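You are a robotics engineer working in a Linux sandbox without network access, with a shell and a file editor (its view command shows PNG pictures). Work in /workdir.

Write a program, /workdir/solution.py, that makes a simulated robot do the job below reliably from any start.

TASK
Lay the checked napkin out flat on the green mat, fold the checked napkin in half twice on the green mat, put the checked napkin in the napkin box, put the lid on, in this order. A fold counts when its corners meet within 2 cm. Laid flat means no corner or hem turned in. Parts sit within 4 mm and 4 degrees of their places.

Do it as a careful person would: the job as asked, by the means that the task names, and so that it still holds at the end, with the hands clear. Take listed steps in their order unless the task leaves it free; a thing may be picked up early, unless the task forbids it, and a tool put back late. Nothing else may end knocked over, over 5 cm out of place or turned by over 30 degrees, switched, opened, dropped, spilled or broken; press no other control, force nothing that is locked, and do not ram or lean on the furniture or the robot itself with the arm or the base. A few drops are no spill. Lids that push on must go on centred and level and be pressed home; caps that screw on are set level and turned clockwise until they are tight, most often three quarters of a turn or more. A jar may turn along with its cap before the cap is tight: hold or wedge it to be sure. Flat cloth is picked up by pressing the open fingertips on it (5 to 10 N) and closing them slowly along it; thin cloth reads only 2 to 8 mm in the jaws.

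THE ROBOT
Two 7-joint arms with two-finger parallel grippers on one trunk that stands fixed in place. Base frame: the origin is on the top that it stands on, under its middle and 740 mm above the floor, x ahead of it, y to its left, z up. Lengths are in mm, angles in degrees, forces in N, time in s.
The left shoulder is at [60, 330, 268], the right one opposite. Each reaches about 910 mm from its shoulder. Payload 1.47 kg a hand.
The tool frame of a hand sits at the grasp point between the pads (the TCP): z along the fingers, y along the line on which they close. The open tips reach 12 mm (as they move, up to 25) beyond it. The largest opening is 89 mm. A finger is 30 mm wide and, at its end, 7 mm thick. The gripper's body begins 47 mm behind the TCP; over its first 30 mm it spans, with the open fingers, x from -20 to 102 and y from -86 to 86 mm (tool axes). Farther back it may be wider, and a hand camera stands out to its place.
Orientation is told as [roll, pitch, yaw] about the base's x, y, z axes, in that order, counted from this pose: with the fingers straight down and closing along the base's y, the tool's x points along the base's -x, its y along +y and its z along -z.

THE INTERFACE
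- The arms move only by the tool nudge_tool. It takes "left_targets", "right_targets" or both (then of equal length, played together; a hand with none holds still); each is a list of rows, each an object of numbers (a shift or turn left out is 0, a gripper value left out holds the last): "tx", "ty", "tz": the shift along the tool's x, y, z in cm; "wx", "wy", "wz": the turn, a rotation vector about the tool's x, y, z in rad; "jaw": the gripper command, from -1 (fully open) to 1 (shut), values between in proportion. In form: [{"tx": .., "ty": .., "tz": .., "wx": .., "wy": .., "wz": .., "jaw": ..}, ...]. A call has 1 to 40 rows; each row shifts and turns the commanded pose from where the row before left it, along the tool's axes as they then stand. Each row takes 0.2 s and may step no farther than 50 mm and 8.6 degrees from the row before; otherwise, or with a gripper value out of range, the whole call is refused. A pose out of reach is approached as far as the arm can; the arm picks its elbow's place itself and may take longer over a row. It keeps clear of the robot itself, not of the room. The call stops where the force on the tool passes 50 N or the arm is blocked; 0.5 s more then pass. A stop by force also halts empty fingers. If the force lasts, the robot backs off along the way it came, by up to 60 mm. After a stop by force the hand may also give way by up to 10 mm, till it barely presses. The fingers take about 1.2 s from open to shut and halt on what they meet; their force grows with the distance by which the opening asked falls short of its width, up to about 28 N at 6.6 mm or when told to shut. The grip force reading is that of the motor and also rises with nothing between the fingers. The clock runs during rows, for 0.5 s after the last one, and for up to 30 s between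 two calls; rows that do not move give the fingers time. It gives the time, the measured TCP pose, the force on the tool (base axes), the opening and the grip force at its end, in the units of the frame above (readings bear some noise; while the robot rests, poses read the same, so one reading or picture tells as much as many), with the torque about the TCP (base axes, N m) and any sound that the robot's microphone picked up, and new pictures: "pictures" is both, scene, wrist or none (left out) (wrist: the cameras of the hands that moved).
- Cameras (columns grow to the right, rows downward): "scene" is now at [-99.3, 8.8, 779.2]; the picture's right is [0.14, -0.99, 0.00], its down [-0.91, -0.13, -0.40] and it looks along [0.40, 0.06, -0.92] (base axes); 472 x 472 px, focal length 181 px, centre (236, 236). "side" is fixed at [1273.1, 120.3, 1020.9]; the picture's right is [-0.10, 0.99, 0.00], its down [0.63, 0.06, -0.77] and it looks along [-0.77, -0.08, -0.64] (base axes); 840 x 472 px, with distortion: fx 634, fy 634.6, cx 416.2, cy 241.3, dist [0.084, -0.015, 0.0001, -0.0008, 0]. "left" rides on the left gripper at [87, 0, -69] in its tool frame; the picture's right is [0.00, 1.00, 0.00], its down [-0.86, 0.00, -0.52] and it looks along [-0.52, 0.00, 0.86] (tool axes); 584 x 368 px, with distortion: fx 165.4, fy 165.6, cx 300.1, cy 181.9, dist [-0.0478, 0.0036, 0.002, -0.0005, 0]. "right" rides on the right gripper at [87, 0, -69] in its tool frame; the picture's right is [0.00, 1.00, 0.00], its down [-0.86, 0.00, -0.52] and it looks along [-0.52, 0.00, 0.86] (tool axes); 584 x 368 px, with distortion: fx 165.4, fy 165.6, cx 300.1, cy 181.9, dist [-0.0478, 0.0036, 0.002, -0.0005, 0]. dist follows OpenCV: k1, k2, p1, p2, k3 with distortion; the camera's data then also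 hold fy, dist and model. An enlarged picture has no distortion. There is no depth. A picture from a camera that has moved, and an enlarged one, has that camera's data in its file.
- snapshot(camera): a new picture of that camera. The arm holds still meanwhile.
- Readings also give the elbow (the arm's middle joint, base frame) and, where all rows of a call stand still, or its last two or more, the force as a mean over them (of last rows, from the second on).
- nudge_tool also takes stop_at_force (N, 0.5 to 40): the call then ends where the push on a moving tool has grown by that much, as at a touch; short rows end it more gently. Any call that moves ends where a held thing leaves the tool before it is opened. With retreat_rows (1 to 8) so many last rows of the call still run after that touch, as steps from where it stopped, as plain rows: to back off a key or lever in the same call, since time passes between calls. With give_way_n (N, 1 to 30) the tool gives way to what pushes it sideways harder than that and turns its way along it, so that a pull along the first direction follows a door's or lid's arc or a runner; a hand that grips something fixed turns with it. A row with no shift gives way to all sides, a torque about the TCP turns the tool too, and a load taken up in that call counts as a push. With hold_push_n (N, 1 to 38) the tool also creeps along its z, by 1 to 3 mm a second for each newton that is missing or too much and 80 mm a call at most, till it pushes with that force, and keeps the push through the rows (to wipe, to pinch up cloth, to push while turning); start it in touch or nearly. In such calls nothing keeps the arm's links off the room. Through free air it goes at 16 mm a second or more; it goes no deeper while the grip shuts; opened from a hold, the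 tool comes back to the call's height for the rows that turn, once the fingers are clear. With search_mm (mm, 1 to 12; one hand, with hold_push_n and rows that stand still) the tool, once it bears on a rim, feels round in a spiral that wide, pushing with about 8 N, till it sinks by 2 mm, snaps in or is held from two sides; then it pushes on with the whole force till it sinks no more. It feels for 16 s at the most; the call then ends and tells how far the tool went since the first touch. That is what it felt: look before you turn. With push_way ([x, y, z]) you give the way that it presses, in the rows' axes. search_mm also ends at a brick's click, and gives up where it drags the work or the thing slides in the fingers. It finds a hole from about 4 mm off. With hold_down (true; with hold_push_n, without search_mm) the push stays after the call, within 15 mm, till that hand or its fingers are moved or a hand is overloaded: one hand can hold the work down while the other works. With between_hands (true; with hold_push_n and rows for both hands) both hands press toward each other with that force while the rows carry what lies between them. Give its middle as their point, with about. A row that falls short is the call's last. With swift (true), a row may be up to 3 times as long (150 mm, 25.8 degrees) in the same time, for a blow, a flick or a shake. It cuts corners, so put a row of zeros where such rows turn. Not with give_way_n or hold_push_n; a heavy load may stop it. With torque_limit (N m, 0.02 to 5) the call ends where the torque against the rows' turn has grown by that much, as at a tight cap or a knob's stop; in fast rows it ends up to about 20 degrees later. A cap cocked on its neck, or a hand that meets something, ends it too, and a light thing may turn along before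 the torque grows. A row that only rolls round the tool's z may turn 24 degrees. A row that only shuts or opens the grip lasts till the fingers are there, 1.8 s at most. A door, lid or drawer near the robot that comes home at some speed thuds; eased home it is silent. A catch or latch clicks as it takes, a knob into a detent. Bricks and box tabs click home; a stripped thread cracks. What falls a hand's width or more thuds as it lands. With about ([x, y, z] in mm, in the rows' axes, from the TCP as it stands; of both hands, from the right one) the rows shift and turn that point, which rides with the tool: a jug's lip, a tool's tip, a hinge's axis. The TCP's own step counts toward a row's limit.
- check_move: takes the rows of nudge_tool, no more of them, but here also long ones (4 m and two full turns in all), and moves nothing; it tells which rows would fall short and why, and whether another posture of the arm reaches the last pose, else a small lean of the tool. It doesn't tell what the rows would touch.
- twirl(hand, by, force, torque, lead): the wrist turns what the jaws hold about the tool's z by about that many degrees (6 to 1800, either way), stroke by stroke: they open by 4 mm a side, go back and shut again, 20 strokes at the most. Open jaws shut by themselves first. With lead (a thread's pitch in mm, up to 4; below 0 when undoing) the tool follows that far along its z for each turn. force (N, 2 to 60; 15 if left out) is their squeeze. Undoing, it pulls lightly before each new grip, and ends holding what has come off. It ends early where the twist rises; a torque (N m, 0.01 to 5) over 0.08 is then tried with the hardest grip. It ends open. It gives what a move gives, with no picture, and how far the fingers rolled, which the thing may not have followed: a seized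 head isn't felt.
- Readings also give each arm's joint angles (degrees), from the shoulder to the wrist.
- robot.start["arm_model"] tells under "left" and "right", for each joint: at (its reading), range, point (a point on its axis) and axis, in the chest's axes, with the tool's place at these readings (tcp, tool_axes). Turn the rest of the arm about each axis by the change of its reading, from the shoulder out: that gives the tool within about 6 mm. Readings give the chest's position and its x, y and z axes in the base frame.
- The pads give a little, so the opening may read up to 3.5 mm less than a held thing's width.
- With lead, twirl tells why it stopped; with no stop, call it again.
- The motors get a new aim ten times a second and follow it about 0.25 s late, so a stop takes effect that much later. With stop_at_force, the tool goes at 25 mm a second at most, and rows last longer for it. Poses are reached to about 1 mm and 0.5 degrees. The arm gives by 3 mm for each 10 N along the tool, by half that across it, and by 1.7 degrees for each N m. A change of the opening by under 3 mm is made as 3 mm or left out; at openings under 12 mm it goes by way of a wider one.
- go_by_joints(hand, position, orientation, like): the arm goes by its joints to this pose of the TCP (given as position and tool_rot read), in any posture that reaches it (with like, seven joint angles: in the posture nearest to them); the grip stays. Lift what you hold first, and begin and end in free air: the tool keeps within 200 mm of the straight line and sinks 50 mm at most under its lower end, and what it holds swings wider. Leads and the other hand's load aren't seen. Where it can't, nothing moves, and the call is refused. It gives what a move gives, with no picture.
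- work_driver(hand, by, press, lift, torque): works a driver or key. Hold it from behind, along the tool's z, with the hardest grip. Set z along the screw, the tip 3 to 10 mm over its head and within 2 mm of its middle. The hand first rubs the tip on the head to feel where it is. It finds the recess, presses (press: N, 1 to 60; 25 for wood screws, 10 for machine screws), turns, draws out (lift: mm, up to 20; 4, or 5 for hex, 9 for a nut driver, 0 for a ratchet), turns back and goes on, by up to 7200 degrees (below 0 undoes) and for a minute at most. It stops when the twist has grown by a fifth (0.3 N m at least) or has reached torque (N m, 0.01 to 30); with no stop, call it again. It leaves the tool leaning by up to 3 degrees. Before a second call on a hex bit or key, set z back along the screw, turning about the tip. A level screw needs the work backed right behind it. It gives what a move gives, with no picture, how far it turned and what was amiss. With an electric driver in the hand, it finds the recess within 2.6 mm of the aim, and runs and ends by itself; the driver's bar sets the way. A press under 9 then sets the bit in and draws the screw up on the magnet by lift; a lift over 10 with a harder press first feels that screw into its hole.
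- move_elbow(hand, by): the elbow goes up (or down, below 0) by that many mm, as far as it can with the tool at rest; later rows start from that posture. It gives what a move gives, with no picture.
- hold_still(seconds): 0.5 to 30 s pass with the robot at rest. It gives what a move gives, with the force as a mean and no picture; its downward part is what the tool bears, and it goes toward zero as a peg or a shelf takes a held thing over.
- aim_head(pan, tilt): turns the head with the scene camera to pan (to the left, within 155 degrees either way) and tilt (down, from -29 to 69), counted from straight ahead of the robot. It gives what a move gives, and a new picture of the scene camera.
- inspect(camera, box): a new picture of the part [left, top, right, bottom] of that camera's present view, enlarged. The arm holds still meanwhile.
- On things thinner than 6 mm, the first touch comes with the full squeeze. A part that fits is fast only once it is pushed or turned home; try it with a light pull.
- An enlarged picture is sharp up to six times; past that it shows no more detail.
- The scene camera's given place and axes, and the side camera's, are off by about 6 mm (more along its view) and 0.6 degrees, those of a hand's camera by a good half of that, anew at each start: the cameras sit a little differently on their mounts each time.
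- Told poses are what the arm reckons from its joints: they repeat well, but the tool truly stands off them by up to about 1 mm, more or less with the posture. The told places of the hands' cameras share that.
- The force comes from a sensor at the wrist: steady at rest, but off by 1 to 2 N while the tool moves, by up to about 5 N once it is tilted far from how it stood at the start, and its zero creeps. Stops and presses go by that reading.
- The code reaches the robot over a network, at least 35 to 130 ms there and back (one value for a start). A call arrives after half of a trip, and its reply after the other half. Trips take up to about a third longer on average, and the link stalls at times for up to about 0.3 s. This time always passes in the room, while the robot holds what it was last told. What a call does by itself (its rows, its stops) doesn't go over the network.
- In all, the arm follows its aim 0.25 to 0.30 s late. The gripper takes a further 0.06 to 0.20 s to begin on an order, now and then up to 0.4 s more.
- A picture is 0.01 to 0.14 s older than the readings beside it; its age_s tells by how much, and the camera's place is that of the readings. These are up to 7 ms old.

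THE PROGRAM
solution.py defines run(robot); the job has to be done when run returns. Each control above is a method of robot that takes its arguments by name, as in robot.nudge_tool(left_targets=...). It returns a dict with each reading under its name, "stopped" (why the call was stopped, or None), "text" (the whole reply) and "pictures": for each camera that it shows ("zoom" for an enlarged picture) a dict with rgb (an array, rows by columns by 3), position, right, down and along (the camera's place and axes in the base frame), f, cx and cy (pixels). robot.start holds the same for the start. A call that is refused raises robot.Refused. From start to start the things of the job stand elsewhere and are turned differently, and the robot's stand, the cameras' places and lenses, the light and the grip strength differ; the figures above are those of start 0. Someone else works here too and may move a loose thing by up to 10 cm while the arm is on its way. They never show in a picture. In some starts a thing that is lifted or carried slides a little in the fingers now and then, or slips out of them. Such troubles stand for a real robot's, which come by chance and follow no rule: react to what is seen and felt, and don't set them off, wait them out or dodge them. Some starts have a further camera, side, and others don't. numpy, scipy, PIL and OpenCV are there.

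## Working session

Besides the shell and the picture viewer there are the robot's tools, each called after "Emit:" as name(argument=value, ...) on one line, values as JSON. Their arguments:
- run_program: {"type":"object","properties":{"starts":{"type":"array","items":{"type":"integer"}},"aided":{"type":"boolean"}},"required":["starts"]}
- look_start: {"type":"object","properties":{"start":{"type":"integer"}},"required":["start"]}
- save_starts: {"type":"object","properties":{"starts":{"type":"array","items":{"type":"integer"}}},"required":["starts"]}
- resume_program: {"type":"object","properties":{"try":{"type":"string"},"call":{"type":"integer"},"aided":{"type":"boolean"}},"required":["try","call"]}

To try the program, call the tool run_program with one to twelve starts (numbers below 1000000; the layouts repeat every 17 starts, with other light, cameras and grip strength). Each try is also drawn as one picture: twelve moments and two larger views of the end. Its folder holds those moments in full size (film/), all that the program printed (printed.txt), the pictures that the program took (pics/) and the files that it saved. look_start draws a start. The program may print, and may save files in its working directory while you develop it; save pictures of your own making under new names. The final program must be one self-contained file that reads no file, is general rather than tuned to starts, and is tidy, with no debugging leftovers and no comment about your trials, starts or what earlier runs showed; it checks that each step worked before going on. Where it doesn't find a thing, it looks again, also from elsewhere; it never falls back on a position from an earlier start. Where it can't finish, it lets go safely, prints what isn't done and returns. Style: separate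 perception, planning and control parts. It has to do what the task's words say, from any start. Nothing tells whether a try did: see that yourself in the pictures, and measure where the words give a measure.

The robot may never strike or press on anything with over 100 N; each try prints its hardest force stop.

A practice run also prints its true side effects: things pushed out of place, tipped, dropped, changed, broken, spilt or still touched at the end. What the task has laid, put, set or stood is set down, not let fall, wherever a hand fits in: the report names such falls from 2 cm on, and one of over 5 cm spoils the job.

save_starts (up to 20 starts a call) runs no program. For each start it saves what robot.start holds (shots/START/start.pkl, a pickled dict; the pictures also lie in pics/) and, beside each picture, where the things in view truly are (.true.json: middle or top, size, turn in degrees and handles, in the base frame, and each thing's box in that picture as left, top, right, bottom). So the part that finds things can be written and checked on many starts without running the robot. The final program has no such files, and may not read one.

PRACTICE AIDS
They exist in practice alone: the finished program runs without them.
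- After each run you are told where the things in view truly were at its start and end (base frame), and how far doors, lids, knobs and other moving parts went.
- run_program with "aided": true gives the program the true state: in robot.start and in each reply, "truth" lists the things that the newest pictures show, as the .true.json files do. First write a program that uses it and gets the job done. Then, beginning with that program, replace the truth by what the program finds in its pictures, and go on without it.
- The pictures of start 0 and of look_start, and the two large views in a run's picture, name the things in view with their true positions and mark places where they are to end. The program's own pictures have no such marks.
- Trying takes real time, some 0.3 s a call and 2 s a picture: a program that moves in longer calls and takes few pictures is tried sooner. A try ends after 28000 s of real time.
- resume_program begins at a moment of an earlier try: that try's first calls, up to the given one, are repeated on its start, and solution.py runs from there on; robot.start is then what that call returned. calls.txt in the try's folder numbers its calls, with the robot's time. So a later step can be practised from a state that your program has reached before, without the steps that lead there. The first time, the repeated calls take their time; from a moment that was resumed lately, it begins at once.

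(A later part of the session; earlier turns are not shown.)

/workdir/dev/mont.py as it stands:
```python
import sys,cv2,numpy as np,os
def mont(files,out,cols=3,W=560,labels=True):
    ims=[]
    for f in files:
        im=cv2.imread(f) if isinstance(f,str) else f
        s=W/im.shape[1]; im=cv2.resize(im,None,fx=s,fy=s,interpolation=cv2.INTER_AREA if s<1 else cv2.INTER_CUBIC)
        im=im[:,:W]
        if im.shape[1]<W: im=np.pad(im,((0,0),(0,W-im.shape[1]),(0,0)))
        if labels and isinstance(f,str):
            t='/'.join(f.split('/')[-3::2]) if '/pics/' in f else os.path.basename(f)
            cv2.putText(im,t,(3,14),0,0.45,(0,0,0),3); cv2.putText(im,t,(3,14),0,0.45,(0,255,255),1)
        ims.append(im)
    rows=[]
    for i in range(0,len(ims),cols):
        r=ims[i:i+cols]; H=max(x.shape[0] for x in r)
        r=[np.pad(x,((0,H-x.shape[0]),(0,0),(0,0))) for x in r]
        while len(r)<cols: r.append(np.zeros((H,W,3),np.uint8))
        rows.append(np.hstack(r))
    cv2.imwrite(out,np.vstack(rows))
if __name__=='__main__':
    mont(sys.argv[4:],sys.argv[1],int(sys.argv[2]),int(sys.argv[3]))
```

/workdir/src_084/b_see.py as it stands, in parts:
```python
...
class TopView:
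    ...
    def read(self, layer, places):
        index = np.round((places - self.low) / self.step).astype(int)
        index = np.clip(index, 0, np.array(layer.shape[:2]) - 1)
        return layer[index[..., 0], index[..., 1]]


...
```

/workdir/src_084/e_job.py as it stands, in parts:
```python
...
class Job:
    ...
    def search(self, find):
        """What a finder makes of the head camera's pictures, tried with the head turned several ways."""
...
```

```bash
cd /workdir && cat src/d_control.py
```

```text
# ======================================================================================
# Control
# ======================================================================================

WIDE_OPEN = 89.
PINCH_OPENINGS = {'hem': 26., 'loose': 32., 'tip': 30., 'heap': 44., 'middle': 30.}
FIRM_PUSH = 12.5                            # with which the fingers move the lower layers as well
COMPLIANCE = np.array([0.15, 0.15, 0.3])    # how far the arm gives for each newton


class Arms:
    """Moves the hands along stances and keeps track of their commanded poses."""

    def __init__(self, robot):
        self.robot = robot
        self.readings = dict(robot.start)
        self.aim = {hand: self.measured(hand) for hand in HANDS}
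        self.rest = REST

    def call(self, control, **arguments):
        try:
            reply = getattr(self.robot, control)(**arguments)
        except self.robot.Refused as refusal:
            raise Setback(f'{control} was refused: {refusal}')
        self.readings.update(reply)
        return reply

    def measured(self, hand):
        turn = Rotation.from_euler('xyz', self.readings[f'{hand}_tool_rot'], degrees=True)
        axis = turn.apply(UP)
        lean = unit(np.cross(UP, axis)) * np.degrees(np.arccos(np.clip(axis[2], -1, 1)))
        yaw = (Rotation.from_rotvec(lean, degrees=True).inv() * turn).as_rotvec(degrees=True)[2]
        position = self.readings[f'{hand}_position']
        wound = self.readings[f'{hand}_joint angles'][6] * (1 if hand == 'left' else -1)
        expected = easy_yaw(hand, position) + wound
        return pose_at(position, position[2], expected + wrap(yaw - expected), lean)

    def opening(self, hand):
        return self.readings[f'{hand}_opening']

    def push(self, hand):
        return self.readings[f'{hand}_force'][2]

    def holds(self, hand):
        return self.opening(hand) > 0.5

    def squeezes(self, hand):
        return self.readings[f'{hand}_gripper_force'] > 10

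    def stance(self, hands, xy=(0., 0.), z=0.):
        return {hand: shifted(self.aim[hand], xy, z) for hand in hands}

    def rows(self, stances, openings, step, turn):
        """The stances, each with its opening, and as many between them as keep the steps and turns small."""
        rows, last = [], self.aim
        for stance, jaws in zip(stances, openings):
            change = {hand: pose - last[hand] for hand, pose in stance.items()}
            count = int(max(max(length(c[:3]) / step, length(c[3:]) / turn) for c in change.values())) + 1
            rows += [({hand: last[hand] + change[hand] * (k + 1) / count for hand in stance}, jaws)
                     for k in range(count)]
            last = stance
        return rows

    def targets(self, rows):
        """The rows as the robot takes them."""
        targets, last = {f'{hand}_targets': [] for hand in rows[0][0]}, self.aim
        for stance, jaws in rows:
            for hand, pose in stance.items():
                axes = tool_axes(last[hand])
                shift = axes.T @ (pose - last[hand])[:3] / 10
                turn = Rotation.from_matrix(axes.T @ tool_axes(pose)).as_rotvec()
                row = dict(zip(('tx', 'ty', 'tz', 'wx', 'wy', 'wz'), map(float, [*shift, *turn])))
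                if jaws is not None:
                    row['jaw'] = float(np.clip(1 - 2 * jaws / WIDE_OPEN, -1, 1))
                targets[f'{hand}_targets'].append(row)
            last = stance
        return targets

    def reaches(self, stances):
        """Whether the robot finds the stances within reach from where the hands are."""
        rows = self.rows(stances, [None] * len(stances), step=400, turn=90)
        return 'fall short' not in self.call('check_move', **self.targets(rows))['text']

    def move(self, stances, opening=None, step=40., may_stop=False, guarded=True, **options):
        """Moves through the stances; `opening` is one for all of them or a list. Tells whether it was stopped."""
        rows = self.rows(stances, opening if isinstance(opening, list) else [opening] * len(stances), step, 8.4)
        if guarded and min(pair_slack({**self.aim, **stance}) for stance, _ in rows) < min(pair_slack(self.aim), 0) - 12:
            raise Setback('the hands would come too close to each other')
        for first in range(0, len(rows), 40):
            stopped = self.send(rows[first:first + 40], options)
            if stopped and not may_stop:
                raise Setback(stopped)
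            if stopped:
                return True
        return False

    def send(self, rows, options):
        stopped = self.call('nudge_tool', **self.targets(rows), **options)['stopped']
        for hand, aim in rows[-1][0].items():
            pose = self.measured(hand)
            pose[:3] -= COMPLIANCE * self.readings[f'{hand}_force']
            error = pose - aim
            if 'hold_push_n' not in options and (length(error[:3]) > 15 or length(error[3:]) > 6):
                stopped = stopped or f'the {hand} hand fell short of its aim'
            self.aim[hand] = aim + error * (1 if stopped else np.array([1, 1, 1, 0.3, 0.3, 0.3]))
        return stopped

    def wait(self, hands, rows=1, opening=None, **options):
        self.move([self.stance(hands)] * rows, opening, **options)

    def travel(self, goal, opening=WIDE_OPEN):
        """Takes empty hands through free air; a hand with no goal goes out of the way."""
        def go():
            stances = plan_travel(self.aim, {**self.rest, **goal})
            self.move(stances, [None] + [opening] * (len(stances) - 1), step=49)

        try:
            go()
        except Setback:
            self.move([{hand: raised(pose) for hand, pose in self.aim.items()}], may_stop=True, guarded=False)
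            for hand in HANDS * 2:
                self.move(swing(self.aim, {**self.aim, hand: REST[hand]}), step=49, may_stop=True, guarded=False)
            go()

    def press(self, stance, force):
        """Lets the fingers bear on the cloth, and tells how far each hand has gone from the stance's height."""
        for _ in range(4):
            self.wait(stance, 2, hold_push_n=force)
            if all(self.push(hand) > 0.5 * force for hand in stance):
                break
        return {hand: self.aim[hand][2] - pose[2] for hand, pose in stance.items()}

    def pinch(self, stance, kind):
        """Presses the open fingers onto the cloth and shuts them; this takes the top layer alone."""
        opening = PINCH_OPENINGS[kind]
        for height in (18, 7) if kind == 'heap' else ():
            self.move([lifted(stance, 60), lifted(stance, height)], opening, step=20)
            self.wait(stance, opening=0)
            self.move([self.stance(stance, z=14)], may_stop=True)
            if all(map(self.holds, stance)):
                return
        for wider in (0, 8, 16):
            self.move([lifted(stance, 14), lifted(stance, 2.5)], opening + wider)
            self.press(stance, 5 + wider / 5)
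            self.wait(stance, opening=0, hold_push_n=5 + wider / 5)
            self.move([self.stance(stance, z=14)], may_stop=True)
            stance = {hand: pose for hand, pose in stance.items() if not self.holds(hand)}
            if not stance:
                return
        raise Setback('the fingers are empty')

    def torque(self, hand):
        """The torque about the middle of the fingertips, round the base's x and y axes."""
        reach = finger_reach(self.opening(hand)) / 1000
        return (self.readings[f'{hand}_moment'] + np.cross(reach * UP, self.readings[f'{hand}_force']))[:2]

    def bear_on(self, hand, pose):
        """Lowers wide open fingers onto the cloth and leans the hand till both press on it alike."""
        self.move([{hand: shifted(pose, z=z)} for z in (9, 9, 9, finger_reach(GATHER) - TIP + 2.5)], GATHER)
        unloaded, across = self.torque(hand), way(pose[3])
        self.press({hand: pose}, FIRM_PUSH)
        for _ in range(4):
            bias = (self.torque(hand) - unloaded) @ across
            DEV.note('INFO level', bias * 100, self.push(hand))
            if abs(bias) < 0.06:
                break
            self.move([{hand: self.aim[hand] + [0, 0, 0, 0, *across * np.clip(1.8 * bias, -0.4, 0.4)]}], may_stop=True)

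    def sweep(self, hand):
        """Shuts the pressing fingers slowly, rising as they reach farther; from far apart they move all layers."""
        openings = [*np.arange(GATHER - 4, 11, -4), *[0.] * 7]
        self.move([self.stance([hand], z=finger_reach(max(opening, 4)) - finger_reach(GATHER)) for opening in openings],
                  openings, may_stop=True)
        DEV.note('INFO sweep', self.opening(hand), self.push(hand))

    def scoop(self, grasp):
        """Pins the cloth with the inner finger while the outer one pushes its edge up; this takes all layers.

        The opening tells when the top layer has come up alone, or a wad has kept the fingers apart.
        """
        hand, = grasp.yaws
        openings = [*np.repeat(np.arange(BITE + 10, 11, -5), 2), *[0.] * 8]
        start, *_ = stances = [grasp.pinning(max(opening, 4), drop=2.) for opening in openings]
        for attempt in range(3):
            if attempt:
                self.move([lifted(stance, 8) for stance in stances[-9::-2]], openings[-9::-2], may_stop=True)
            self.move([lifted(start, 24), lifted(start, 6)], openings[0], step=25)
            sink = self.press(start, FIRM_PUSH)[hand]
            self.move([lifted(stance, sink) for stance in stances], openings, may_stop=True)
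            DEV.note('INFO scoop', self.opening(hand), self.push(hand))
            DEV.rel(grasp, 'scooped')
            if 2.7 < self.opening(hand) < 8:
                break
        self.move([self.stance(start, z=16)], may_stop=True)
        if not self.holds(hand):
            raise Setback('the fingers are empty')

    def stretch(self, widest):
        """Parts the hands until the cloth between them is taut, and tells how far apart they may be."""
        apart = self.aim['left'][:2] - self.aim['right'][:2]
        half = unit(apart) * max(widest - length(apart), 0) / 2
        self.move([{'left': shifted(self.aim['left'], half), 'right': shifted(self.aim['right'], -half)}],
                  step=3.5, may_stop=True, stop_at_force=2.5)
        if not all(map(self.holds, HANDS)):
            raise Setback('the cloth has slipped from the fingers')
        return length(self.aim['left'][:2] - self.aim['right'][:2]) - 6

    def iron(self, grasp):
        """Pins the cloth with the inner fingers while the outer ones stroke it flat, out past its hem."""
        openings = [*np.linspace(12, STROKE, 11), STROKE]
        start, *_ = stances = [grasp.pinning(opening) for opening in openings]
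        self.travel(lifted(start, FREE_HEIGHT - TIP), openings[0])
        self.move([lifted(start, 16), lifted(start, 2.5)])
        sink = self.press(start, 8)
        self.move([{hand: shifted(pose, z=sink[hand]) for hand, pose in stance.items()} for stance in stances], openings,
                  may_stop=True)
        self.move([self.stance(start, z=30)], may_stop=True)

    def draw_apart(self, start, end):
        """Slides the cloth under the pressing fingers from one stance to another."""
        self.travel(lifted(start, FREE_HEIGHT - TIP), 24)
        self.move([lifted(start, 16), lifted(start, 2.5)])
        sink = self.press(start, 6)
        self.move([{hand: shifted(pose, z=sink[hand]) for hand, pose in end.items()}] * 2, step=2, may_stop=True)
        self.move([self.stance(start, z=30)], may_stop=True)

    def let_fall_outward(self, hands, inward, rise):
        """Opens the hands by their outer fingers alone and draws them off, so that the held edge falls outward."""
        openings = [12., 20., 28., 28.]
        self.move([self.stance(hands, -inward * o / 2) for o in openings] + [self.stance(hands, -38 * inward, rise)],
                  openings + [None], step=15, may_stop=True)


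class Eyes:
    """Takes pictures, and keeps what it has learnt about the mounts of the hands' cameras."""

    def __init__(self, arms):
        self.arms = arms
        self.mounts = {camera: np.zeros(6) for camera in (*HANDS, 'scene')}

    def snapshot(self, camera):
        return View(self.arms.call('snapshot', camera=camera)['pictures'][camera], self.mounts[camera])

    def close_up(self, camera, points, view=None):
        """An enlarged view that shows the points, as far as the camera's present view has them."""
        view = view or self.snapshot(camera)
        pixels = view.project(points)
        pixels = pixels[np.isfinite(pixels).all(1)]
        size = view.picture['rgb'].shape[1::-1]
        low = np.clip(pixels.min(0, initial=1e4), 0, size)
        high = np.clip(pixels.max(0, initial=-1e4), 0, size)
        if min(high - low) < 12:
            return view
        reply = self.arms.call('inspect', camera=camera, box=[int(v) for v in (*low, *high)])
        return View(reply['pictures']['zoom'], self.mounts[camera])

    def turn_head(self, pan, tilt):
        return View(self.arms.call('aim_head', pan=pan, tilt=tilt)['pictures']['scene'])
```

```bash
cd /workdir && for s in 17 18 31 33 36 38 43 45 49; do echo "== $s"; awk '/STAGE folded once/{p=1} p&&/NOTE (plan|REL|INFO|RESULT|FOLD)/{print} /SETBACK round/{p=0}' runs/084_start$s/log.txt | cut -c1-140 | sed 's/  NOTE //'; done; grep -n "def misfold" -B32 -A32 src/c_plan.py src/b_see.py | cut -d- -f2- | cut -c1-160
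```

```text
== 17
FOLD 1 [324.7 158.8 325.  159.9] 2.8 [3.1 1.1 2.4 4.1]
plan middle w160 rl t-9 c169 -290
REL before [[-157, 79, 3], [-150, 79, 1], [152, 63, 21], [161, 75, 9]]
INFO level -18.1 14.0
INFO level -19.1 14.0
INFO level -6.9 12.9
INFO level -11.1 12.3
INFO pulled 7.6
INFO sweep 4.3 4.0
REL hang [[-161, 123, 3], [-154, 124, 1], [147, 156, 21], [154, 169, 9]]
REL end [[163, 90, 4], [163, 84, 12], [152, 78, 26], [166, 89, 15]]
RESULT [6, 10, 12, 19, 21, 27] top 26.0
FOLD 2 [162.  159.8 164.1 162.4] 5.3 [7.9 1.6 4.  5. ]
REL before [[128, 78, 15], [124, 73, 12], [125, 79, 4], [112, 68, 26]]
INFO scoop 2.6 11.4
REL scooped [[128, 78, 15], [124, 73, 12], [125, 79, 4], [112, 68, 26]]
INFO scoop 2.6 12.2
REL scooped [[128, 78, 15], [124, 73, 12], [125, 79, 4], [112, 68, 26]]
INFO scoop 2.6 11.9
REL scooped [[128, 78, 15], [124, 73, 12], [125, 79, 4], [112, 68, 26]]
== 18
FOLD 1 [322.1 161.3 321.9 162.2] 2.6 [1.8 1.  4.1 4.1]
plan middle w163 rl t-5 c169 -290
REL before [[-155, 78, 6], [-156, 79, 8], [158, 75, 2], [155, 77, 9]]
INFO level -18.7 14.7
INFO level -4.5 13.0
INFO pulled 5.7
INFO sweep 3.1 3.6
REL hang [[-85, 112, 6], [-86, 113, 8], [227, 137, 2], [223, 139, 9]]
REL end [[163, 94, 1], [158, 94, 1], [165, 84, 8], [164, 85, 15]]
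RESULT [5, 7, 13, 15, 17, 18] top 15.0
FOLD 2 [163.1 170.4 162.7 162.4] 5.3 [4.6 1.7 6.8 3.2]
== 31
FOLD 1 [326.1 160.1 322.2 161.6] 3.4 [2.  0.6 3.5 5.2]
plan middle w163 rl t-5 c169 -290
REL before [[-154, 78, 6], [-145, 79, 7], [160, 74, 5], [156, 77, 7]]
INFO level -14.6 13.5
INFO level -18.6 13.7
INFO level -2.1 12.8
INFO pulled 8.9
INFO sweep 4.0 4.6
REL hang [[-86, 112, 6], [-77, 114, 7], [227, 137, 5], [223, 139, 7]]
REL end [[150, 96, 10], [137, 93, 11], [183, 75, 7], [168, 85, 9]]
RESULT [13, 18, 21, 32, 40, 50] top 19.0
FOLD 2 [162.9 181.1 179.2 163.2] 15.2 [ 3.1  1.4 24.   3.7]
== 33
FOLD 1 [323.8 161.1 324.9 161.4] 4.1 [2.9 0.5 6.9 4.6]
plan middle w162 rl t-8 c169 -290
REL before [[-158, 77, 1], [-153, 78, 1], [160, 74, 3], [154, 75, 9]]
INFO level -26.0 13.3
INFO level -21.4 12.9
INFO level -22.6 12.9
INFO level -4.7 12.2
INFO pulled 4.3
INFO sweep 3.2 5.2
REL hang [[-67, 143, 1], [-62, 144, 1], [249, 184, 3], [243, 185, 9]]
REL end [[158, 72, 1], [167, 65, 1], [167, 87, 5], [152, 91, 9]]
RESULT [11, 16, 17, 22, 22, 31] top 24.0
FOLD 2 [167.5 185.7 165.7 159.4] 21.0 [ 4.9 26.9  8.6  3.4]
== 36
FOLD 1 [325.3 163.4 322.8 164.3] 4.1 [1.1 2.1 6.5 3.6]
plan middle w165 rl t-5 c169 -290
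REL before [[-157, 76, 1], [-155, 77, 11], [151, 76, 2], [156, 78, 1]]
INFO level -17.9 14.7
INFO level -9.5 14.0
INFO level -4.7 13.5
INFO pulled 8.0
INFO sweep 4.8 6.2
REL hang [[-88, 109, 1], [-86, 110, 11], [219, 135, 2], [224, 138, 1]]
REL end [[163, 88, 5], [161, 92, 1], [162, 84, 6], [167, 91, 7]]
RESULT [5, 5, 6, 9, 9, 9] top 15.0
FOLD 2 [167.1 168.5 162.7 165. ] 4.5 [2.  2.5 6.3 4.2]
REL before [[122, 82, 1], [124, 78, 5], [128, 81, 7], [122, 74, 6]]
INFO scoop 3.6 11.3
REL scooped [[122, 82, 1], [124, 78, 5], [128, 81, 7], [122, 74, 6]]
REL end [[-87, 80, 5], [-89, 77, 10], [-87, 79, 12], [-89, 69, 11]]
RESULT [3, 6, 7, 8, 10, 13] top 22.0
FOLD 2 [166.  164.1 161.6 162.6] 2.1 [1.5 2.6 3.2 0.9]
INFO lid top 42.5 70.9
== 38
FOLD 1 [321.1 163.2 319.9 160.7] 2.1 [3.6 1.6 3.4 3.1]
plan middle w163 rl t-10 c169 -290
REL before [[-155, 82, 7], [-151, 82, 5], [160, 74, 5], [159, 77, 6]]
INFO level -9.5 13.4
INFO level -11.6 13.4
INFO level -10.3 14.6
INFO level -11.5 14.4
INFO pulled 5.7
INFO sweep 4.4 2.6
REL hang [[-157, 125, 7], [-153, 126, 5], [154, 170, 5], [152, 173, 6]]
REL end [[155, 97, 3], [157, 92, 2], [167, 87, 9], [166, 87, 10]]
RESULT [1, 5, 13, 13, 17, 17] top 18.0
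FOLD 2 [162.6 174.4 160.9 166. ] 10.8 [ 2.9  2.8 14.   4.5]
== 43
FOLD 1 [325.4 159.6 322.2 162.3] 3.1 [2.3 1.  4.4 3.8]
plan middle w162 rl t-9 c169 -290
REL before [[-157, 81, 5], [-152, 82, 6], [162, 76, 1], [155, 77, 9]]
INFO level -3.6 15.1
INFO pulled 4.2
INFO sweep 4.1 7.4
REL hang [[-157, 124, 5], [-152, 126, 6], [159, 171, 1], [152, 171, 9]]
REL end [[163, 87, 1], [166, 89, 1], [170, 85, 3], [152, 98, 10]]
RESULT [3, 5, 7, 18, 19, 23] top 15.0
FOLD 2 [164.2 170.3 168.  161.3] 10.9 [ 3.9  5.1 14.2  3.3]
FOLD 1 [325.3 160.8 322.  159.9] 3.7 [2.1 0.8 5.5 4.1]
plan middle w163 rl t-9 c169 -290
REL before [[-149, 79, 1], [-154, 80, 1], [162, 76, 1], [156, 78, 6]]
INFO level -14.1 15.6
INFO level -5.1 14.1
INFO pulled 6.8
INFO sweep 3.6 6.4
REL hang [[-147, 127, 1], [-152, 127, 1], [161, 171, 1], [155, 172, 6]]
REL end [[162, 87, 3], [159, 91, 3], [166, 95, 4], [153, 99, 6]]
RESULT [6, 8, 9, 9, 14, 15] top 16.0
FOLD 2 [164.4 168.8 168.3 162.5] 5.7 [8.3 7.  6.4 3.2]
REL before [[126, 76, 3], [129, 71, 3], [134, 78, 4], [121, 83, 6]]
INFO scoop 9.1 11.0
REL scooped [[126, 76, 3], [129, 71, 3], [134, 78, 4], [121, 83, 6]]
INFO scoop 9.1 10.4
REL scooped [[126, 76, 3], [129, 71, 3], [134, 78, 4], [121, 83, 6]]
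INFO scoop 2.9 11.1
REL scooped [[126, 76, 3], [129, 71, 3], [134, 78, 4], [121, 83, 6]]
== 45
FOLD 1 [323.2 163.7 320.  160.7] 2.6 [2.1 0.9 3.5 4. ]
plan middle w163 rl t-5 c169 -290
REL before [[-155, 76, 9], [-154, 78, 10], [160, 74, 8], [157, 77, 12]]
INFO level -16.8 12.7
INFO level -15.7 12.6
INFO level -13.8 13.2
INFO level -13.2 13.7
INFO pulled 4.4
INFO sweep 3.3 4.6
REL hang [[-90, 109, 9], [-88, 112, 10], [224, 132, 8], [222, 136, 12]]
REL end [[162, 86, 1], [157, 85, 1], [178, 75, 11], [164, 89, 11]]
RESULT [5, 11, 13, 20, 22, 26] top 20.0
FOLD 2 [166.8 167.2 173.2 164.9] 12.2 [ 6.2  1.  14.7  2.1]
== 49
FOLD 1 [325.3 160.3 323.9 162.2] 2.8 [2.5 0.7 4.1 3.9]
plan middle w163 rl t-1 c169 -290
REL before [[-152, 77, 1], [-157, 79, 1], [161, 77, 1], [156, 77, 7]]
INFO level -23.7 11.5
INFO level -12.4 11.6
INFO level -11.4 11.5
INFO level -6.6 11.1
INFO pulled 7.5
INFO sweep 4.8 4.4
REL hang [[-20, 96, 1], [-25, 98, 1], [293, 102, 1], [288, 102, 7]]
REL end [[168, 84, 1], [160, 89, 1], [169, 89, 1], [155, 95, 7]]
RESULT [5, 9, 9, 10, 16, 18] top 23.0
FOLD 2 [166.1 171.1 170.7 158.7] 9.0 [10.  12.2  9.6  3.9]
FOLD 1 [324.2 163.7 321.8 160.8] 1.9 [1.4 2.1 3.  0.9]
plan middle w163 rl t-9 c169 -290
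REL before [[-153, 76, 5], [-155, 77, 6], [153, 71, 20], [160, 72, 5]]
INFO level -23.1 12.9
INFO level -13.8 13.0
INFO level -14.7 12.9
INFO level -1.6 11.5
INFO pulled 6.1
INFO sweep 4.4 2.8
REL hang [[-66, 139, 5], [-68, 140, 6], [237, 183, 20], [244, 186, 5]]
REL end [[159, 90, 1], [156, 92, 1], [149, 93, 22], [163, 93, 8]]
RESULT [4, 9, 11, 20, 22, 23] top 22.0
FOLD 2 [166.  169.  166.8 161.9] 5.8 [2.6 6.2 7.  3.8]
465-def corner_losses(cloth):
466-    """How far short the outline falls of each corner of the flat napkin, as the checks beside it place that corner."""
467-    corners, whole = cloth_corners(cloth), []
468-    for k, corner in enumerate(corners):
469-        ways = unit(corners[k - 1] - corner), unit(corners[k - 3] - corner)
470-        third_check = corner + 34 * sum(ways)
471-        for across in ways:
472-            third_check = cloth.between_stripes(third_check, across)
473-        whole.append(third_check - 2 * STRIPE * sum(ways))
474-    return shortfalls(cloth, np.array(whole))
475-
476-
477-def skew(corners):
478-    """By how much the first diagonal of a quadrangle is longer than the second."""
479-    return length(corners[0] - corners[2]) - length(corners[1] - corners[3])
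480-
481-
482-def unevenness(cloth):
483-    """By how much the outline misses that of the flat napkin; zero or less with no corner or hem turned in."""
484-    corners = outer_square(cloth)
485-    DEV.note('flat?', side_lengths(corners), 'stray', straying(cloth, corners), 'short', shortfalls(cloth, corners), 'loss', corner_losses(cloth), 'skew', s
486-    return max(NAPKIN - side_lengths(corners).min(), straying(cloth, corners) - 8.5,
487-               shortfalls(cloth, corners).max() - 9, corner_losses(cloth).max() - 7.2, (abs(skew(corners)) - 22) / 3)
488-
489-
490-def is_spread(cloth, flap=20):
491-    """Whether the outline shows no more than waves and flaps up to some width, which stroking can open."""
492-    corners = outer_square(cloth)
493-    return (side_lengths(corners).min() > NAPKIN - 28 and straying(cloth, corners) < 0.85 * flap
494-            and shortfalls(cloth, corners).max() < flap)
495-
496-
src/b_see.py:497:def misfold(cloth, times):
498-    """By how much the outline misses that of the napkin folded in half once or twice with its edges meeting."""
499-    corners = outer_square(cloth)
500-    DEV.note('FOLD', times, side_lengths(corners), straying(cloth, corners), shortfalls(cloth, corners))
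501-    excess = np.sort(side_lengths(corners)) - NAPKIN / np.array([2, 2, 2, 2] if times == 2 else [2, 2, 1, 1])
502-    allowed = [16, 16, 16, 16] if times == 2 else [15, 15, 23, 23]
503-    return max(*excess - allowed, -10 - excess.min(), straying(cloth, corners) - 11, shortfalls(cloth, corners).max() - 15)
504-
505-
506-def rim_is_clear(view, box):
507-    """Whether the rim of the box shows all round, so that no cloth hangs over it."""
508-    top = TopView(view, box.centre - 170, box.centre + 170, z=BOX.top)
509-    corners = replace(box, side=BOX.side - 3).corners()
510-    rim = np.linspace(corners, np.roll(corners, -1, 0), 50)
511-    DEV.note('RIM', top.read(tidy(is_blue(top.rgb), cv2.MORPH_DILATE, 9) | ~top.seen, rim).mean(0) * 100)
512-    return top.read(tidy(is_blue(top.rgb), cv2.MORPH_DILATE, 9) | ~top.seen, rim).mean(0).min() > 0.7
```

```bash
cd /workdir && grep -n "^def \|^class " src/c_plan.py | tr '\n' ' '; echo; sed -n '/^def first_folds/,$p' src/c_plan.py
```

```text
29:def pose_at(xy, z, yaw, lean=(0., 0.)): 33:def finger_reach(opening): 38:def shifted(pose, xy=(0., 0.), z=0.): 42:def raised(pose, z=FREE_HEIGHT): 46:def lifted(stance, z): 50:def wrist_way(lean): 56:def tool_axes(pose): 61:def easy_yaw(hand, xy): 66:def yaws_closing_along(hand, xy, direction): 72:def wrist_of(pose): 76:def arm_slack(hand, pose): 86:def forearm_points(hand, pose): 94:def hand_footprint(pose): 98:def pair_slack(stance): 107:def slack(stances): 119:def parted(stance): 126:def swing(start, end): 141:def plan_travel(now, goal): 159:def work_centre(mat): 164:def survey_pose(centre, z=370): 168:def hover_pose(hand, xy, z, yaw=None): 177:def base_footprints(): 182:def plan_route(block, goal, obstacles, mat): 199:def riding_pose(pose, block, place): 205:def carried(block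, grip, pose): 211:def grips_on(name, block, hand): 220:def plan_carry(name, block, route, hand, cloth=None): 233:def parking_places(name, block, mat, obstacles): 244:def intruders(seen, known, mat): 252:def plan_capping(lid, box, hand): 266:def plan_lid_route(lid, seat, box, obstacles, mat): 273:def relay_places(lid, box, mat): 284:class Hold: 299:def edge_hold(a, b, toward, depth): 306:def edge_holds(corners, depth): 311:def onto_cloth(cloth, place, line): 319:def loose_hold(cloth, places, inward, depth=DEEP, width=NAPKIN): 328:def reuse(hold, last): 333:def square_holds(cloth, history): 354:def hem_end(cloth, corner, sign): 371:def hem_holds(cloth, last): 388:def pair_holds(cloth): 397:def far_ends(cloth): 403:def diagonal_holds(cloth): 411:def triangle_holds(cloth, depth): 425:def tip_holds(cloth, clear, last): 436:def is_free(places, blocks): 444:def heap_hold(cloth, blocks): 450:def unfolding_holds(cloth, blocks, history): 465:def halving_hold(cloth, a, b, inward): 472:def halving_holds(cloth): 482:class Grasp: 521:def grasps_for(hold): 532:class Lay: 562:def feasible(options, stances_of): 572:def plan_hang(hold, mat): 584:def spreading_places(mat): 590:def turn_for(hold, course): 595:def plan_spread(hold, mat): 611:def plan_edge_draw(hold, mat): 622:def plan_unfolding(holds, mat): 629:def stroking_grasps(holds): 638:def plan_ironing(cloth, last): 645:def plan_flap_strokes(cloth, history): 658:def plan_squaring(cloth): 669:def facing(xy): 674:def plan_fold(holds, mat, blocks, place, courses, hang, ending): 698:def first_folds(cloth, mat, blocks): 703:def second_folds(cloth, toward_crease, mat, blocks): 717:def crease_hold(cloth, toward_crease): 723:def packing_places(hold, box): 730:def packing_path(grasp, box): 743:def packing_grasps(hold, box): 
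def first_folds(cloth, mat, blocks):
    """The lays that leave the folded napkin pointing away from the robot."""
    return plan_fold(halving_holds(cloth), mat, blocks, (390., -20.), (90, -90), 147, [(-70, 38), (-22, 8), (-14, 4)])


def second_folds(cloth, toward_crease, mat, blocks):
    """The lays across the first fold, which leave room for the box; their holds begin at its crease.

    The stripes tell the middle of the top layer alone, so at the hems the outline has its say as well.
    """
    hems_middle = np.mean(sorted(cloth_corners(cloth), key=lambda corner: corner @ toward_crease)[:2], 0)
    holds = []
    for hold in sorted(halving_holds(cloth), key=lambda hold: hold.width)[:2]:
        at_hems, at_crease = sorted(hold.places, key=lambda place: place @ toward_crease)
        holds.append(replace(hold, places=[at_crease, at_hems + (hems_middle - at_hems) @ hold.inward / 2 * hold.inward]))
    lays = plan_fold(holds, mat, blocks, (410., -100.), (180,), 160 - GATHER / 2, [(-81, 30), (-40, 9)])
    return (lay for lay in lays if length(lay.origin) > BOX_AHEAD + BOX.side + 65)


def crease_hold(cloth, toward_crease):
    """The hold for one hand on the middle of a crease."""
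    hold = min(edge_holds(cloth_corners(cloth), BITE), key=lambda edge: edge.inward @ toward_crease)
    return replace(hold, places=[np.mean(hold.places, 0)])


def packing_places(hold, box):
    """The box straight ahead of the crease, in each of its turns."""
    centre = hold.places[0] - (hold.depth + BOX_AHEAD + BOX.side / 2) * hold.inward
    yaw = box.yaw + wrap(heading(hold.inward) - box.yaw, 90)
    return [replace(box, centre=centre, yaw=yaw + turn) for turn in (0, 90, -90)]


def packing_path(grasp, box):
    """Stances that draw the napkin over the nearest wall into the box, so low that its layers cannot slide.

    Each stop has a run from that wall, a height and a lean that keeps the wrist off the robot's trunk.
    """
    profile = [(-50, 65, 0), (-30, 78, 0), (10, 78, 0), (60, 66, 2), (100, 50, 8), (130, 31, 14),
               (166, 15, 18), (155, 15, 18)]
    turn = wrap(box.yaw - heading(grasp.hold.inward), 90)
    inward = turned(grasp.hold.inward, turn)
    return [grasp.stance(box.centre + (BOX_INSIDE / 2 - run) * inward, height, turn, lean=left_of(lean * inward))
            for run, height, lean in profile]


def packing_grasps(hold, box):
    """The grasps on the crease, that with the most room on its way into the box first."""
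    def room(grasp):
        return sum(min(slack([stance]), 40) for stance in packing_path(grasp, box))

    return sorted(grasps_for(hold), key=room, reverse=True)
```

```bash
cd /workdir && sed -n '76,85p;159,163p;177,232p;482,583p;669,697p' src/c_plan.py; sed -n '1,28p' src/c_plan.py; for s in 17 18 31 33 36 38 43 45 49; do grep -l . runs/084_start$s/log.txt >/dev/null; done; python3 - <<'E'
import glob,re
for d in sorted(glob.glob('/workdir/runs/08[234]_start*')):
    L=open(d+'/log.txt').read().split('\n')
    calls=[(int(m.group(1))) for l in L for m in [re.search(r'STAGE folded twice call (\d+)',l)] if m]
    print(d[-11:],calls,len(glob.glob(d+'/top_*.png')))
E
```

```text
def arm_slack(hand, pose):
    """How far a pose is from the arm's limits of reach and wrist turn; below zero beyond them."""
    wrist = wrist_of(pose)
    reach = 720 - length(wrist - [*SHOULDER[hand], 268])
    from_base = length(pose[:2] - SHOULDER[hand]) - np.interp(pose[2], (100, 280), (200, 170))
    twist = 152 - abs(pose[3] - easy_yaw(hand, wrist))
    from_trunk = pose[0] + 140 * max(wrist_way(pose[4:])[0], 0) - np.interp(pose[2], (100, 250), (140, 85))
    return min(reach, from_base, twist, from_trunk)


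def work_centre(mat):
    """The place on the mat where both hands work best."""
    return np.clip([390., 0.], mat.centre - [45, 105], mat.centre + [45, 105])


def base_footprints():
    circle = np.array([way(a) for a in range(0, 360, 30)])
    return [55 * circle] + [shoulder + 75 * circle for shoulder in SHOULDER.values()]


def plan_route(block, goal, obstacles, mat):
    """Places that lead a block to its goal past the obstacles, the goal last; None if there is no way."""
    obstacles = obstacles + base_footprints()
    allowed = [min(8, gap_between(block.corners(), o) - 2, gap_between(goal.corners(), o) - 2) for o in obstacles]
    middle = (block.centre + goal.centre) / 2
    detours = [[]] + [[replace(block, centre=middle + [dx, dy], yaw=yaw)]
                      for dx, dy in sorted(itertools.product(range(-180, 181, 60), repeat=2), key=length)
                      for yaw in (goal.yaw, block.yaw) if mat.low[0] < middle[0] + dx < mat.high[0] - 60]
    for detour in detours:
        stops = [block, *detour, goal]
        places = [replace(block, centre=a.centre + share * (b.centre - a.centre), yaw=a.yaw + share * (b.yaw - a.yaw))
                  for a, b in zip(stops, stops[1:]) for share in np.linspace(0, 1, 9)[1:]]
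        if all(gap_between(place.corners(), o) >= least for place in places for o, least in zip(obstacles, allowed)):
            return places
    return None


def riding_pose(pose, block, place):
    """Where a hand that holds a block goes when the block goes to another place."""
    turn = place.yaw - block.yaw
    return pose_at(place.centre + turned(pose[:2] - block.centre, turn), pose[2], pose[3] + turn)


def carried(block, grip, pose):
    """Where a block is once the hand that took it at `grip` has gone to `pose`."""
    turn = pose[3] - grip[3]
    return replace(block, centre=pose[:2] + turned(block.centre - grip[:2], turn), yaw=block.yaw + turn)


def grips_on(name, block, hand):
    """The poses in which a hand can take the box by a wall or the lid by its bow."""
    for k in range(4):
        outward = way(block.yaw + 90 * k)
        xy = block.centre + (name == 'box') * outward * (BOX.side / 2 - 1.5)
        for yaw in yaws_closing_along(hand, xy, outward):
            yield pose_at(xy, 40 if name == 'box' else LID.top + 25, yaw)


def plan_carry(name, block, route, hand, cloth=None):
    """The poses of a hand that carries a block along a route, the grip first; None if it cannot."""
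    def worth(poses):
        room = min(slack([{hand: pose} for pose in poses + [raised(poses[0]), raised(poses[-1])]]), 60)
        if cloth is not None and room > 0 and name == 'box':
            room *= np.clip(np.linalg.norm(cloth.outline - poses[0][:2], axis=1).min() / 60, 0.01, 1)
        return room

    best = max(([grip] + [riding_pose(grip, block, place) for place in route]
                for grip in grips_on(name, block, hand)), key=worth)
    return best if worth(best) > 0 else None


class Grasp:
    """Which hand takes which place of a hold, and at what yaw."""
    hold: Hold
    yaws: dict

    @property
    def middle(self):
        return np.mean(self.hold.places, 0)

    @property
    def gap(self):
        return length(self.hold.places[0] - self.hold.places[-1])

    @property
    def start(self):
        return self.stance(self.middle, 0)

    def stance(self, middle, height, turn=0., gap=None, lean=np.zeros(2)):
        """The stance with the fingertips at a height and the hold's middle over a place."""
        offsets = turned(np.array(self.hold.places) - self.middle, turn) * (gap / self.gap if gap else 1)
        tcp = at_height(middle, height) + TIP * wrist_way(lean)
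        return {hand: pose_at(tcp[:2] + offset, tcp[2], yaw + turn, lean)
                for (hand, yaw), offset in zip(self.yaws.items(), offsets)}

    def moved(self, shift):
        return Grasp(replace(self.hold, places=[place + shift for place in self.hold.places]), self.yaws)

    def pinning(self, opening, drop=0.):
        """The stance in which the inner fingers stand on the places and the outer ones `drop` lower."""
        slope = drop / (max(opening, 14) + 7)
        return self.stance(self.middle - self.hold.inward * opening / 2, finger_reach(opening) - TIP - slope * opening / 2,
                           lean=left_of(-np.degrees(slope) * self.hold.inward))

    def lift(self, middle, height, turn, lean):
        """Stances that lift the napkin and bring it, turned, over another place."""
        return [self.stance(self.middle + share * (middle - self.middle), 70 + share ** .6 * (height - 70),
                            share * turn, lean=share * lean) for share in np.linspace(0, 1, 7)]


def grasps_for(hold):
    """Every way to put hands on a hold."""
    closing = hold.closing or [hold.inward] * len(hold.places)
    for hands in itertools.permutations(HANDS, len(hold.places)):
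        for yaws in itertools.product(*map(yaws_closing_along, hands, hold.places, closing)):
            grasp = Grasp(hold, dict(zip(hands, yaws)))
            if slack([grasp.start, lifted(grasp.start, FREE_HEIGHT)]) >= 0:
                yield grasp


@dataclass
class Lay:
    """How the hands lay the napkin down: turned by `turn`, along `course`, counted from `origin`.

    Each stop of the profile has a run and a height. The profiles sink slowly while the hem meets the
    mat, so that it is brushed backward and cannot be folded under.
    """
    grasp: Grasp
    turn: float
    course: np.ndarray
    origin: np.ndarray
    profile: list
    over_edge: bool = False
    lean: float = 0.                    # how far the hands lean at first, to reach out farther

    @property
    def hold(self):
        return self.grasp.hold

    def lean_at(self, run):
        return left_of(self.course) * np.interp(run, (self.profile[0][0], -50), (self.lean, 0))

    def stances(self, gap=None):
        return [self.grasp.stance(self.origin + run * self.course, height, self.turn, gap, self.lean_at(run))
                for run, height in self.profile]

    def lift(self):
        run, height = self.profile[0]
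        return self.grasp.lift(self.origin + run * self.course, height, self.turn, self.lean_at(run))


def feasible(options, stances_of):
    """Of lays with their costs, those that the arms have room for: the cheapest for each grasp and course."""
    given = set()
    for _, lay in sorted(options, key=lambda option: option[0]):
        key = (id(lay.grasp), *lay.course)
        if key not in given and slack(stances_of(lay)) > 3 and slack(lay.lift()) >= 0:
            given.add(key)
            yield lay


def plan_hang(hold, mat):
    """Lifts a hold high with one hand and trails the cloth out across the mat."""
    profile = [(-450, 425), (-435, 385), (-350, 330), (-200, 190), (-50, 45), (0, 12)]
    options = []
    for grasp, side, dx in itertools.product(grasps_for(hold), (1, -1), (0, 40, -40)):
        course = way(90 * side)
        origin = np.clip(work_centre(mat) + [dx, 0] + 200 * course, mat.low + 50, mat.high - 50)
        turn = wrap(heading(-course) - heading(hold.inward))
        options.append((abs(dx) + 0.1 * abs(turn) + 30 * (side < 0), Lay(grasp, turn, course, origin, profile)))
    return feasible(options, lambda lay: [{**REST, **stance} for stance in lay.stances()])


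def facing(xy):
    """The heading across which two hands stand side by side over a place with their wrists wound alike."""
    return (easy_yaw('left', xy + [0, 60]) + easy_yaw('right', xy - [0, 60])) / 2 + 180


def plan_fold(holds, mat, blocks, place, courses, hang, ending):
    """Lifts the napkin by a halving line and trails both halves down; the origin is where the crease comes to lie.

    `hang` is how far the halves reach below the fingers.
    """
    options = []
    for rank, hold in enumerate(holds):
        outline = np.array([[1, 1], [1, -1], [-1, -1], [-1, 1]]) * [NAPKIN / 4, hold.width / 2]
        grasps, shifts = list(grasps_for(hold)), itertools.product((0, -25, 25, -50), (0, -35, 35, -70))
        for shift, course, brush in itertools.product(shifts, courses, (125, 90, 55)):
            extent = turned(outline, course).max(0) + 20
            middle = np.clip(place, mat.low + extent, mat.high - extent) + shift
            course += facing(middle)
            trail = middle + turned(outline - (outline[:, :1] < 0) * [brush + 20, 0], course)
            if (mat.margin(middle + turned(outline, course)) > 15
                    and min(gap_between(trail, block.corners()) for block in blocks.values()) > 15):
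                turn = turn_for(hold, course)
                profile = [(-165 - brush, hang + 31), (-160 - brush, hang + 7), (-160, hang - 29), *ending]
                cost = 10 * rank + 0.3 * length(shift) + 0.1 * abs(turn) - brush
                options += [(cost, Lay(grasp, turn, way(course), middle + NAPKIN / 4 * way(course), profile))
                            for grasp in grasps]
    return feasible(options, Lay.stances)




# ======================================================================================
# Planning
# ======================================================================================
# A pose is [x, y, z, yaw, lean about x, lean about y] of a TCP. Its yaw is not wrapped, so
# that it also tells how far the wrist is wound. A stance is a dict of poses by hand.

TIP = 24.5             # how far nearly shut fingertips reach beyond the TCP
FREE_HEIGHT = 110.     # a TCP this high clears everything on the table
INSET = 17.            # from a side hem to the middle of a finger
DEEP = 39.             # from the held edge to the middle of a pinch that is sure to find cloth
SHALLOW = 10.          # the same for a pinch that bends the hem up, so that it cannot be turned under
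OVERHANG = 70.         # from the mat's far edge to where the napkin hangs clear of the table
BITE = 32.             # from the crease of the folded napkin to the inner fingers that take it
IRONED = 58.           # from a hem to the fingers that pin the cloth while the others stroke it
STROKE = 72.           # the opening at the end of that stroke
GATHER = 72.           # how much of the folded napkin the fingers sweep together to raise both layers
NARROW_GAP = 121.      # the least distance between the hands when their cameras point outward
BOX_AHEAD = 28.        # from the crease of the folded napkin to the box that it is drawn into
HEM_ENDING = ((-70, 72), (-20, 45), (-12, 17))    # the last stops of a lay by a hem, high enough not to crease it
NEARLY_FLAT = 0.75     # the share of the napkin's area from which its four edges are taken to be in sight
REST = {'left': np.array([300., 480., 260., -180., 0., 0.]),
        'right': np.array([300., -480., 260., -180., 0., 0.])}
FAR_REST = {'left': np.array([200., 590., 260., -150., 0., 0.]),
            'right': np.array([200., -590., 260., -210., 0., 0.])}


082_start17 [207] 14
082_start18 [178] 10
082_start19 [174] 10
082_start20 [] 14
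082_start21 [198] 15
082_start23 [] 19
082_start25 [251] 15
082_start26 [173] 10
082_start27 [] 15
082_start30 [195] 12
082_start31 [203] 12
082_start33 [211] 14
083_start17 [202] 10
083_start18 [252, 346] 21
083_start20 [195] 17
083_start21 [258, 378] 23
083_start22 [231] 13
083_start23 [201] 13
083_start24 [174] 10
083_start25 [187] 11
083_start27 [260] 17
083_start29 [271] 16
083_start31 [272] 20
083_start32 [161] 19
084_start17 [303] 18
084_start18 [175] 22
084_start21 [] 20
084_start25 [] 19
084_start31 [255] 19
084_start33 [257] 18
084_start36 [188] 11
084_start38 [244] 18
084_start43 [221, 324] 21
084_start45 [207] 19
084_start47 [] 18
084_start49 [187, 355] 19
```

```bash
cd /workdir && ls -la --time-style=full-iso runs/084_start18 | head -50 | tail -32; ls runs/084_start18/pics | tail -8; cat dev/lib.py | head -40; cat dev/flatset.py
```

```text
-rw-r--r--   1 agent agent    1817 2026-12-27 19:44:46.657108626 +0000 state_0180.pkl
-rw-r--r--   1 agent agent    2181 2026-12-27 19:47:35.226524044 +0000 state_0193.pkl
-rw-r--r--   1 agent agent    2498 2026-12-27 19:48:54.586888020 +0000 state_0206.pkl
-rw-r--r--   1 agent agent    2815 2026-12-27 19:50:20.519875440 +0000 state_0219.pkl
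-rw-r--r--   1 agent agent    3132 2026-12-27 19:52:54.636079675 +0000 state_0236.pkl
-rw-r--r--   1 agent agent    3634 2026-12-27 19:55:01.269670359 +0000 state_0253.pkl
-rw-r--r--   1 agent agent    4131 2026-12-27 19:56:39.561569175 +0000 state_0266.pkl
-rw-r--r--   1 agent agent    4563 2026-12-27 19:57:48.608093729 +0000 state_0279.pkl
-rw-r--r--   1 agent agent    4978 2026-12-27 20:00:13.152007699 +0000 state_0300.pkl
-rw-r--r--   1 agent agent    5393 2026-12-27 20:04:46.089250027 +0000 state_0346.pkl
-rw-r--r--   1 agent agent  435648 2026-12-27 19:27:17.916006210 +0000 top_01.png
-rw-r--r--   1 agent agent  446842 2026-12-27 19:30:19.708014901 +0000 top_02.png
-rw-r--r--   1 agent agent  439206 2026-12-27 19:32:47.500021966 +0000 top_03.png
-rw-r--r--   1 agent agent  447154 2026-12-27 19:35:33.864029920 +0000 top_04.png
-rw-r--r--   1 agent agent  446585 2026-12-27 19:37:02.060034136 +0000 top_05.png
-rw-r--r--   1 agent agent  451039 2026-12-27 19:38:31.764038424 +0000 top_06.png
-rw-r--r--   1 agent agent  432210 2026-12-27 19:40:20.132043605 +0000 top_07.png
-rw-r--r--   1 agent agent  439512 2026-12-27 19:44:40.428056049 +0000 top_08.png
-rw-r--r--   1 agent agent  438066 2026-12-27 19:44:50.676056539 +0000 top_09.png
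-rw-r--r--   1 agent agent  436997 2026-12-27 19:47:40.296064648 +0000 top_10.png
-rw-r--r--   1 agent agent  444673 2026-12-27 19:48:57.820068354 +0000 top_11.png
-rw-r--r--   1 agent agent  442660 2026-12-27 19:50:27.516072642 +0000 top_12.png
-rw-r--r--   1 agent agent  442518 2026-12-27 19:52:58.788079874 +0000 top_13.png
-rw-r--r--   1 agent agent  445203 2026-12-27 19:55:05.604085936 +0000 top_14.png
-rw-r--r--   1 agent agent  453306 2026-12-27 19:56:44.800090678 +0000 top_15.png
-rw-r--r--   1 agent agent  457510 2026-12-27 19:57:48.604093729 +0000 top_16.png
-rw-r--r--   1 agent agent  458112 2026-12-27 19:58:29.120095666 +0000 top_17.png
-rw-r--r--   1 agent agent  453455 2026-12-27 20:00:13.144100639 +0000 top_18.png
-rw-r--r--   1 agent agent  458975 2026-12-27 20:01:26.392104140 +0000 top_19.png
-rw-r--r--   1 agent agent  455955 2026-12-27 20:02:04.076105942 +0000 top_20.png
-rw-r--r--   1 agent agent  448263 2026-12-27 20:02:54.460108350 +0000 top_21.png
-rw-r--r--   1 agent agent  450107 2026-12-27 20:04:46.084113687 +0000 top_22.png
372_right.json
372_right.png
373_zoom.json
373_zoom.png
390_right.json
390_right.png
391_zoom.json
391_zoom.png
import sys,os,glob,json,pickle
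import numpy as np,cv2
sys.path.insert(0,'/workdir/dev')
from mont import mont
np.set_printoptions(precision=1,suppress=True,linewidth=200)
def load_src(parts='ab'):
    src=''.join(open(f).read() for f in sorted(glob.glob('/workdir/src/[%s]_*.py'%parts)))
    import types; m=types.ModuleType('S'); sys.modules['S']=m
    class D:
        def __getattr__(s,k): return lambda *a,**k:None
    m.DEV=D(); exec(compile(src,'src','exec'),m.__dict__); return m
def load(png):
    p=json.load(open(png[:-4]+'.json')); p['rgb']=cv2.imread(png)[:,:,::-1].copy(); return p
def draw(cloth,marks=(),crop=None):
    t=cloth.top; im=np.ascontiguousarray(np.clip(t.rgb,0,255).astype(np.uint8)[::-1,::-1,::-1]); H,W=im.shape[:2]
    px=lambda p:(int(round(W-1-(p[1]-t.low[1])/t.step)),int(round(H-1-(p[0]-t.low[0])/t.step)))
    for p in cloth.outline[::2]: cv2.circle(im,px(p),0,(255,0,255),-1)
    for c in cloth.corners:
        col=(0,0,255) if c.quality>0.4 else (255,0,0)
        cv2.circle(im,px(c.place),4,col,1); cv2.putText(im,'%d'%(c.quality*100),px(c.place-c.inward*22+[-6,14]),0,0.6,col,2)
    for p in marks: cv2.drawMarker(im,px(p),(0,0,0),cv2.MARKER_CROSS,14,2)
    return im

def survey_of(S,run,call):
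    """cloth, mat, state of the survey that ended at that call"""
    clock,st,mounts,aim=pickle.load(open(f'/workdir/runs/{run}/state_{call:04d}.pkl','rb'))
    mat=S.Mat(**st['mat']); n=pic_of(run,call)
    return S.find_cloth(S.View(load(n),mounts['right']),mat),mat,st,mounts,aim
def pic_of(run,call):
    L=[l for l in open(f'/workdir/runs/{run}/log.txt') if l.startswith('[') and l.split()[3].startswith('inspe')]
    k=[int(l.split()[0][1:]) for l in L].index(call)
    return sorted(glob.glob(f'/workdir/runs/{run}/pics/*_zoom.png'))[k]
import re,glob,pickle,sys
from lib import *
S=load_src('ab')
out=[]
for run in sorted(glob.glob('/workdir/runs/08[23]_start*'))+sorted(glob.glob('/workdir/runs/079_start*')):
    name=run.split('/')[-1]; L=open(run+'/log.txt').read().split('\n')
    states=sorted(glob.glob(run+'/state_*.pkl'))
    if not states: continue
    clock,st,mounts,aim=pickle.load(open(states[0],'rb')); mat=S.Mat(**st['mat'])
    zooms=sorted(glob.glob(run+'/pics/*_zoom.png')); k=-1; C=None; pend=None
    for i,l in enumerate(L):
        if l.startswith('[') and l.split()[3].startswith('inspe'): k+=1; call=int(l.split()[0][1:])
        if 'TRUE napkin [' in l: C=np.array(eval(l.split('napkin')[1].split('open')[0]),float); op=float(l.split('open')[1].split()[0])
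        if 'flat?' in l and C is not None and op>0.92 and pend!=k:
            pend=k
            nxt=next((x for x in L[i:] if 'NOTE plan' in x or 'NOTE spread' in x),'')
            out.append(dict(run=name,call=call,png=zooms[k],mount=mounts['right'],mat=st['mat'],C=C,open=op,acc='plan middle' in nxt,nxt=nxt.strip()))
pickle.dump(out,open('/tmp/flatset.pkl','wb')); print(len(out),sum(o['acc'] for o in out))
tiles=[]
for o in out:
    if not o['acc']: continue
    v=S.View(load(o['png']),o['mount']); cl=S.find_cloth(v,S.Mat(**o['mat'])); Q=S.outer_square(cl); sh=S.shortfalls(cl,Q)
    for k in range(4):
        a,b=S.unit(Q[k-1]-Q[k]),S.unit(Q[k-3]-Q[k]); g=np.arange(-15,65,0.5)
        xy=Q[k]+g[:,None,None]*a+g[None,:,None]*b
        im=np.clip(v.colours(v.project(S.at_height(xy,1.))),0,255).astype(np.uint8)[:,:,::-1].copy()
        c=o['C'][np.argmin(np.linalg.norm(o['C'][:,:2]-Q[k],axis=1))]; uv=np.linalg.solve(np.c_[a,b],c[:2]-Q[k])
        cv2.circle(im,(int((uv[1]+15)*2),int((uv[0]+15)*2)),3,(255,0,0),1); cv2.circle(im,(30,30),2,(0,0,0),-1)
        cv2.putText(im,f"{o['run'][1:3]}_{o['run'][9:]} z{c[2]:.0f} s{sh[k]:.0f}",(2,155),0,0.5,(0,0,0),2)
        tiles.append((np.hypot(*uv),c[2],im,o['run'],uv,sh[k]))
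tiles.sort(key=lambda t:-t[0])
for t in tiles[:30]: print(t[3],t[4],t[1],round(t[5],1))
sel=tiles[:36]+tiles[-24:]
cv2.imwrite('/workdir/v/m.png',np.vstack([np.hstack([t[2] for t in sel[r*12:r*12+12]]) for r in range(5)]))
```

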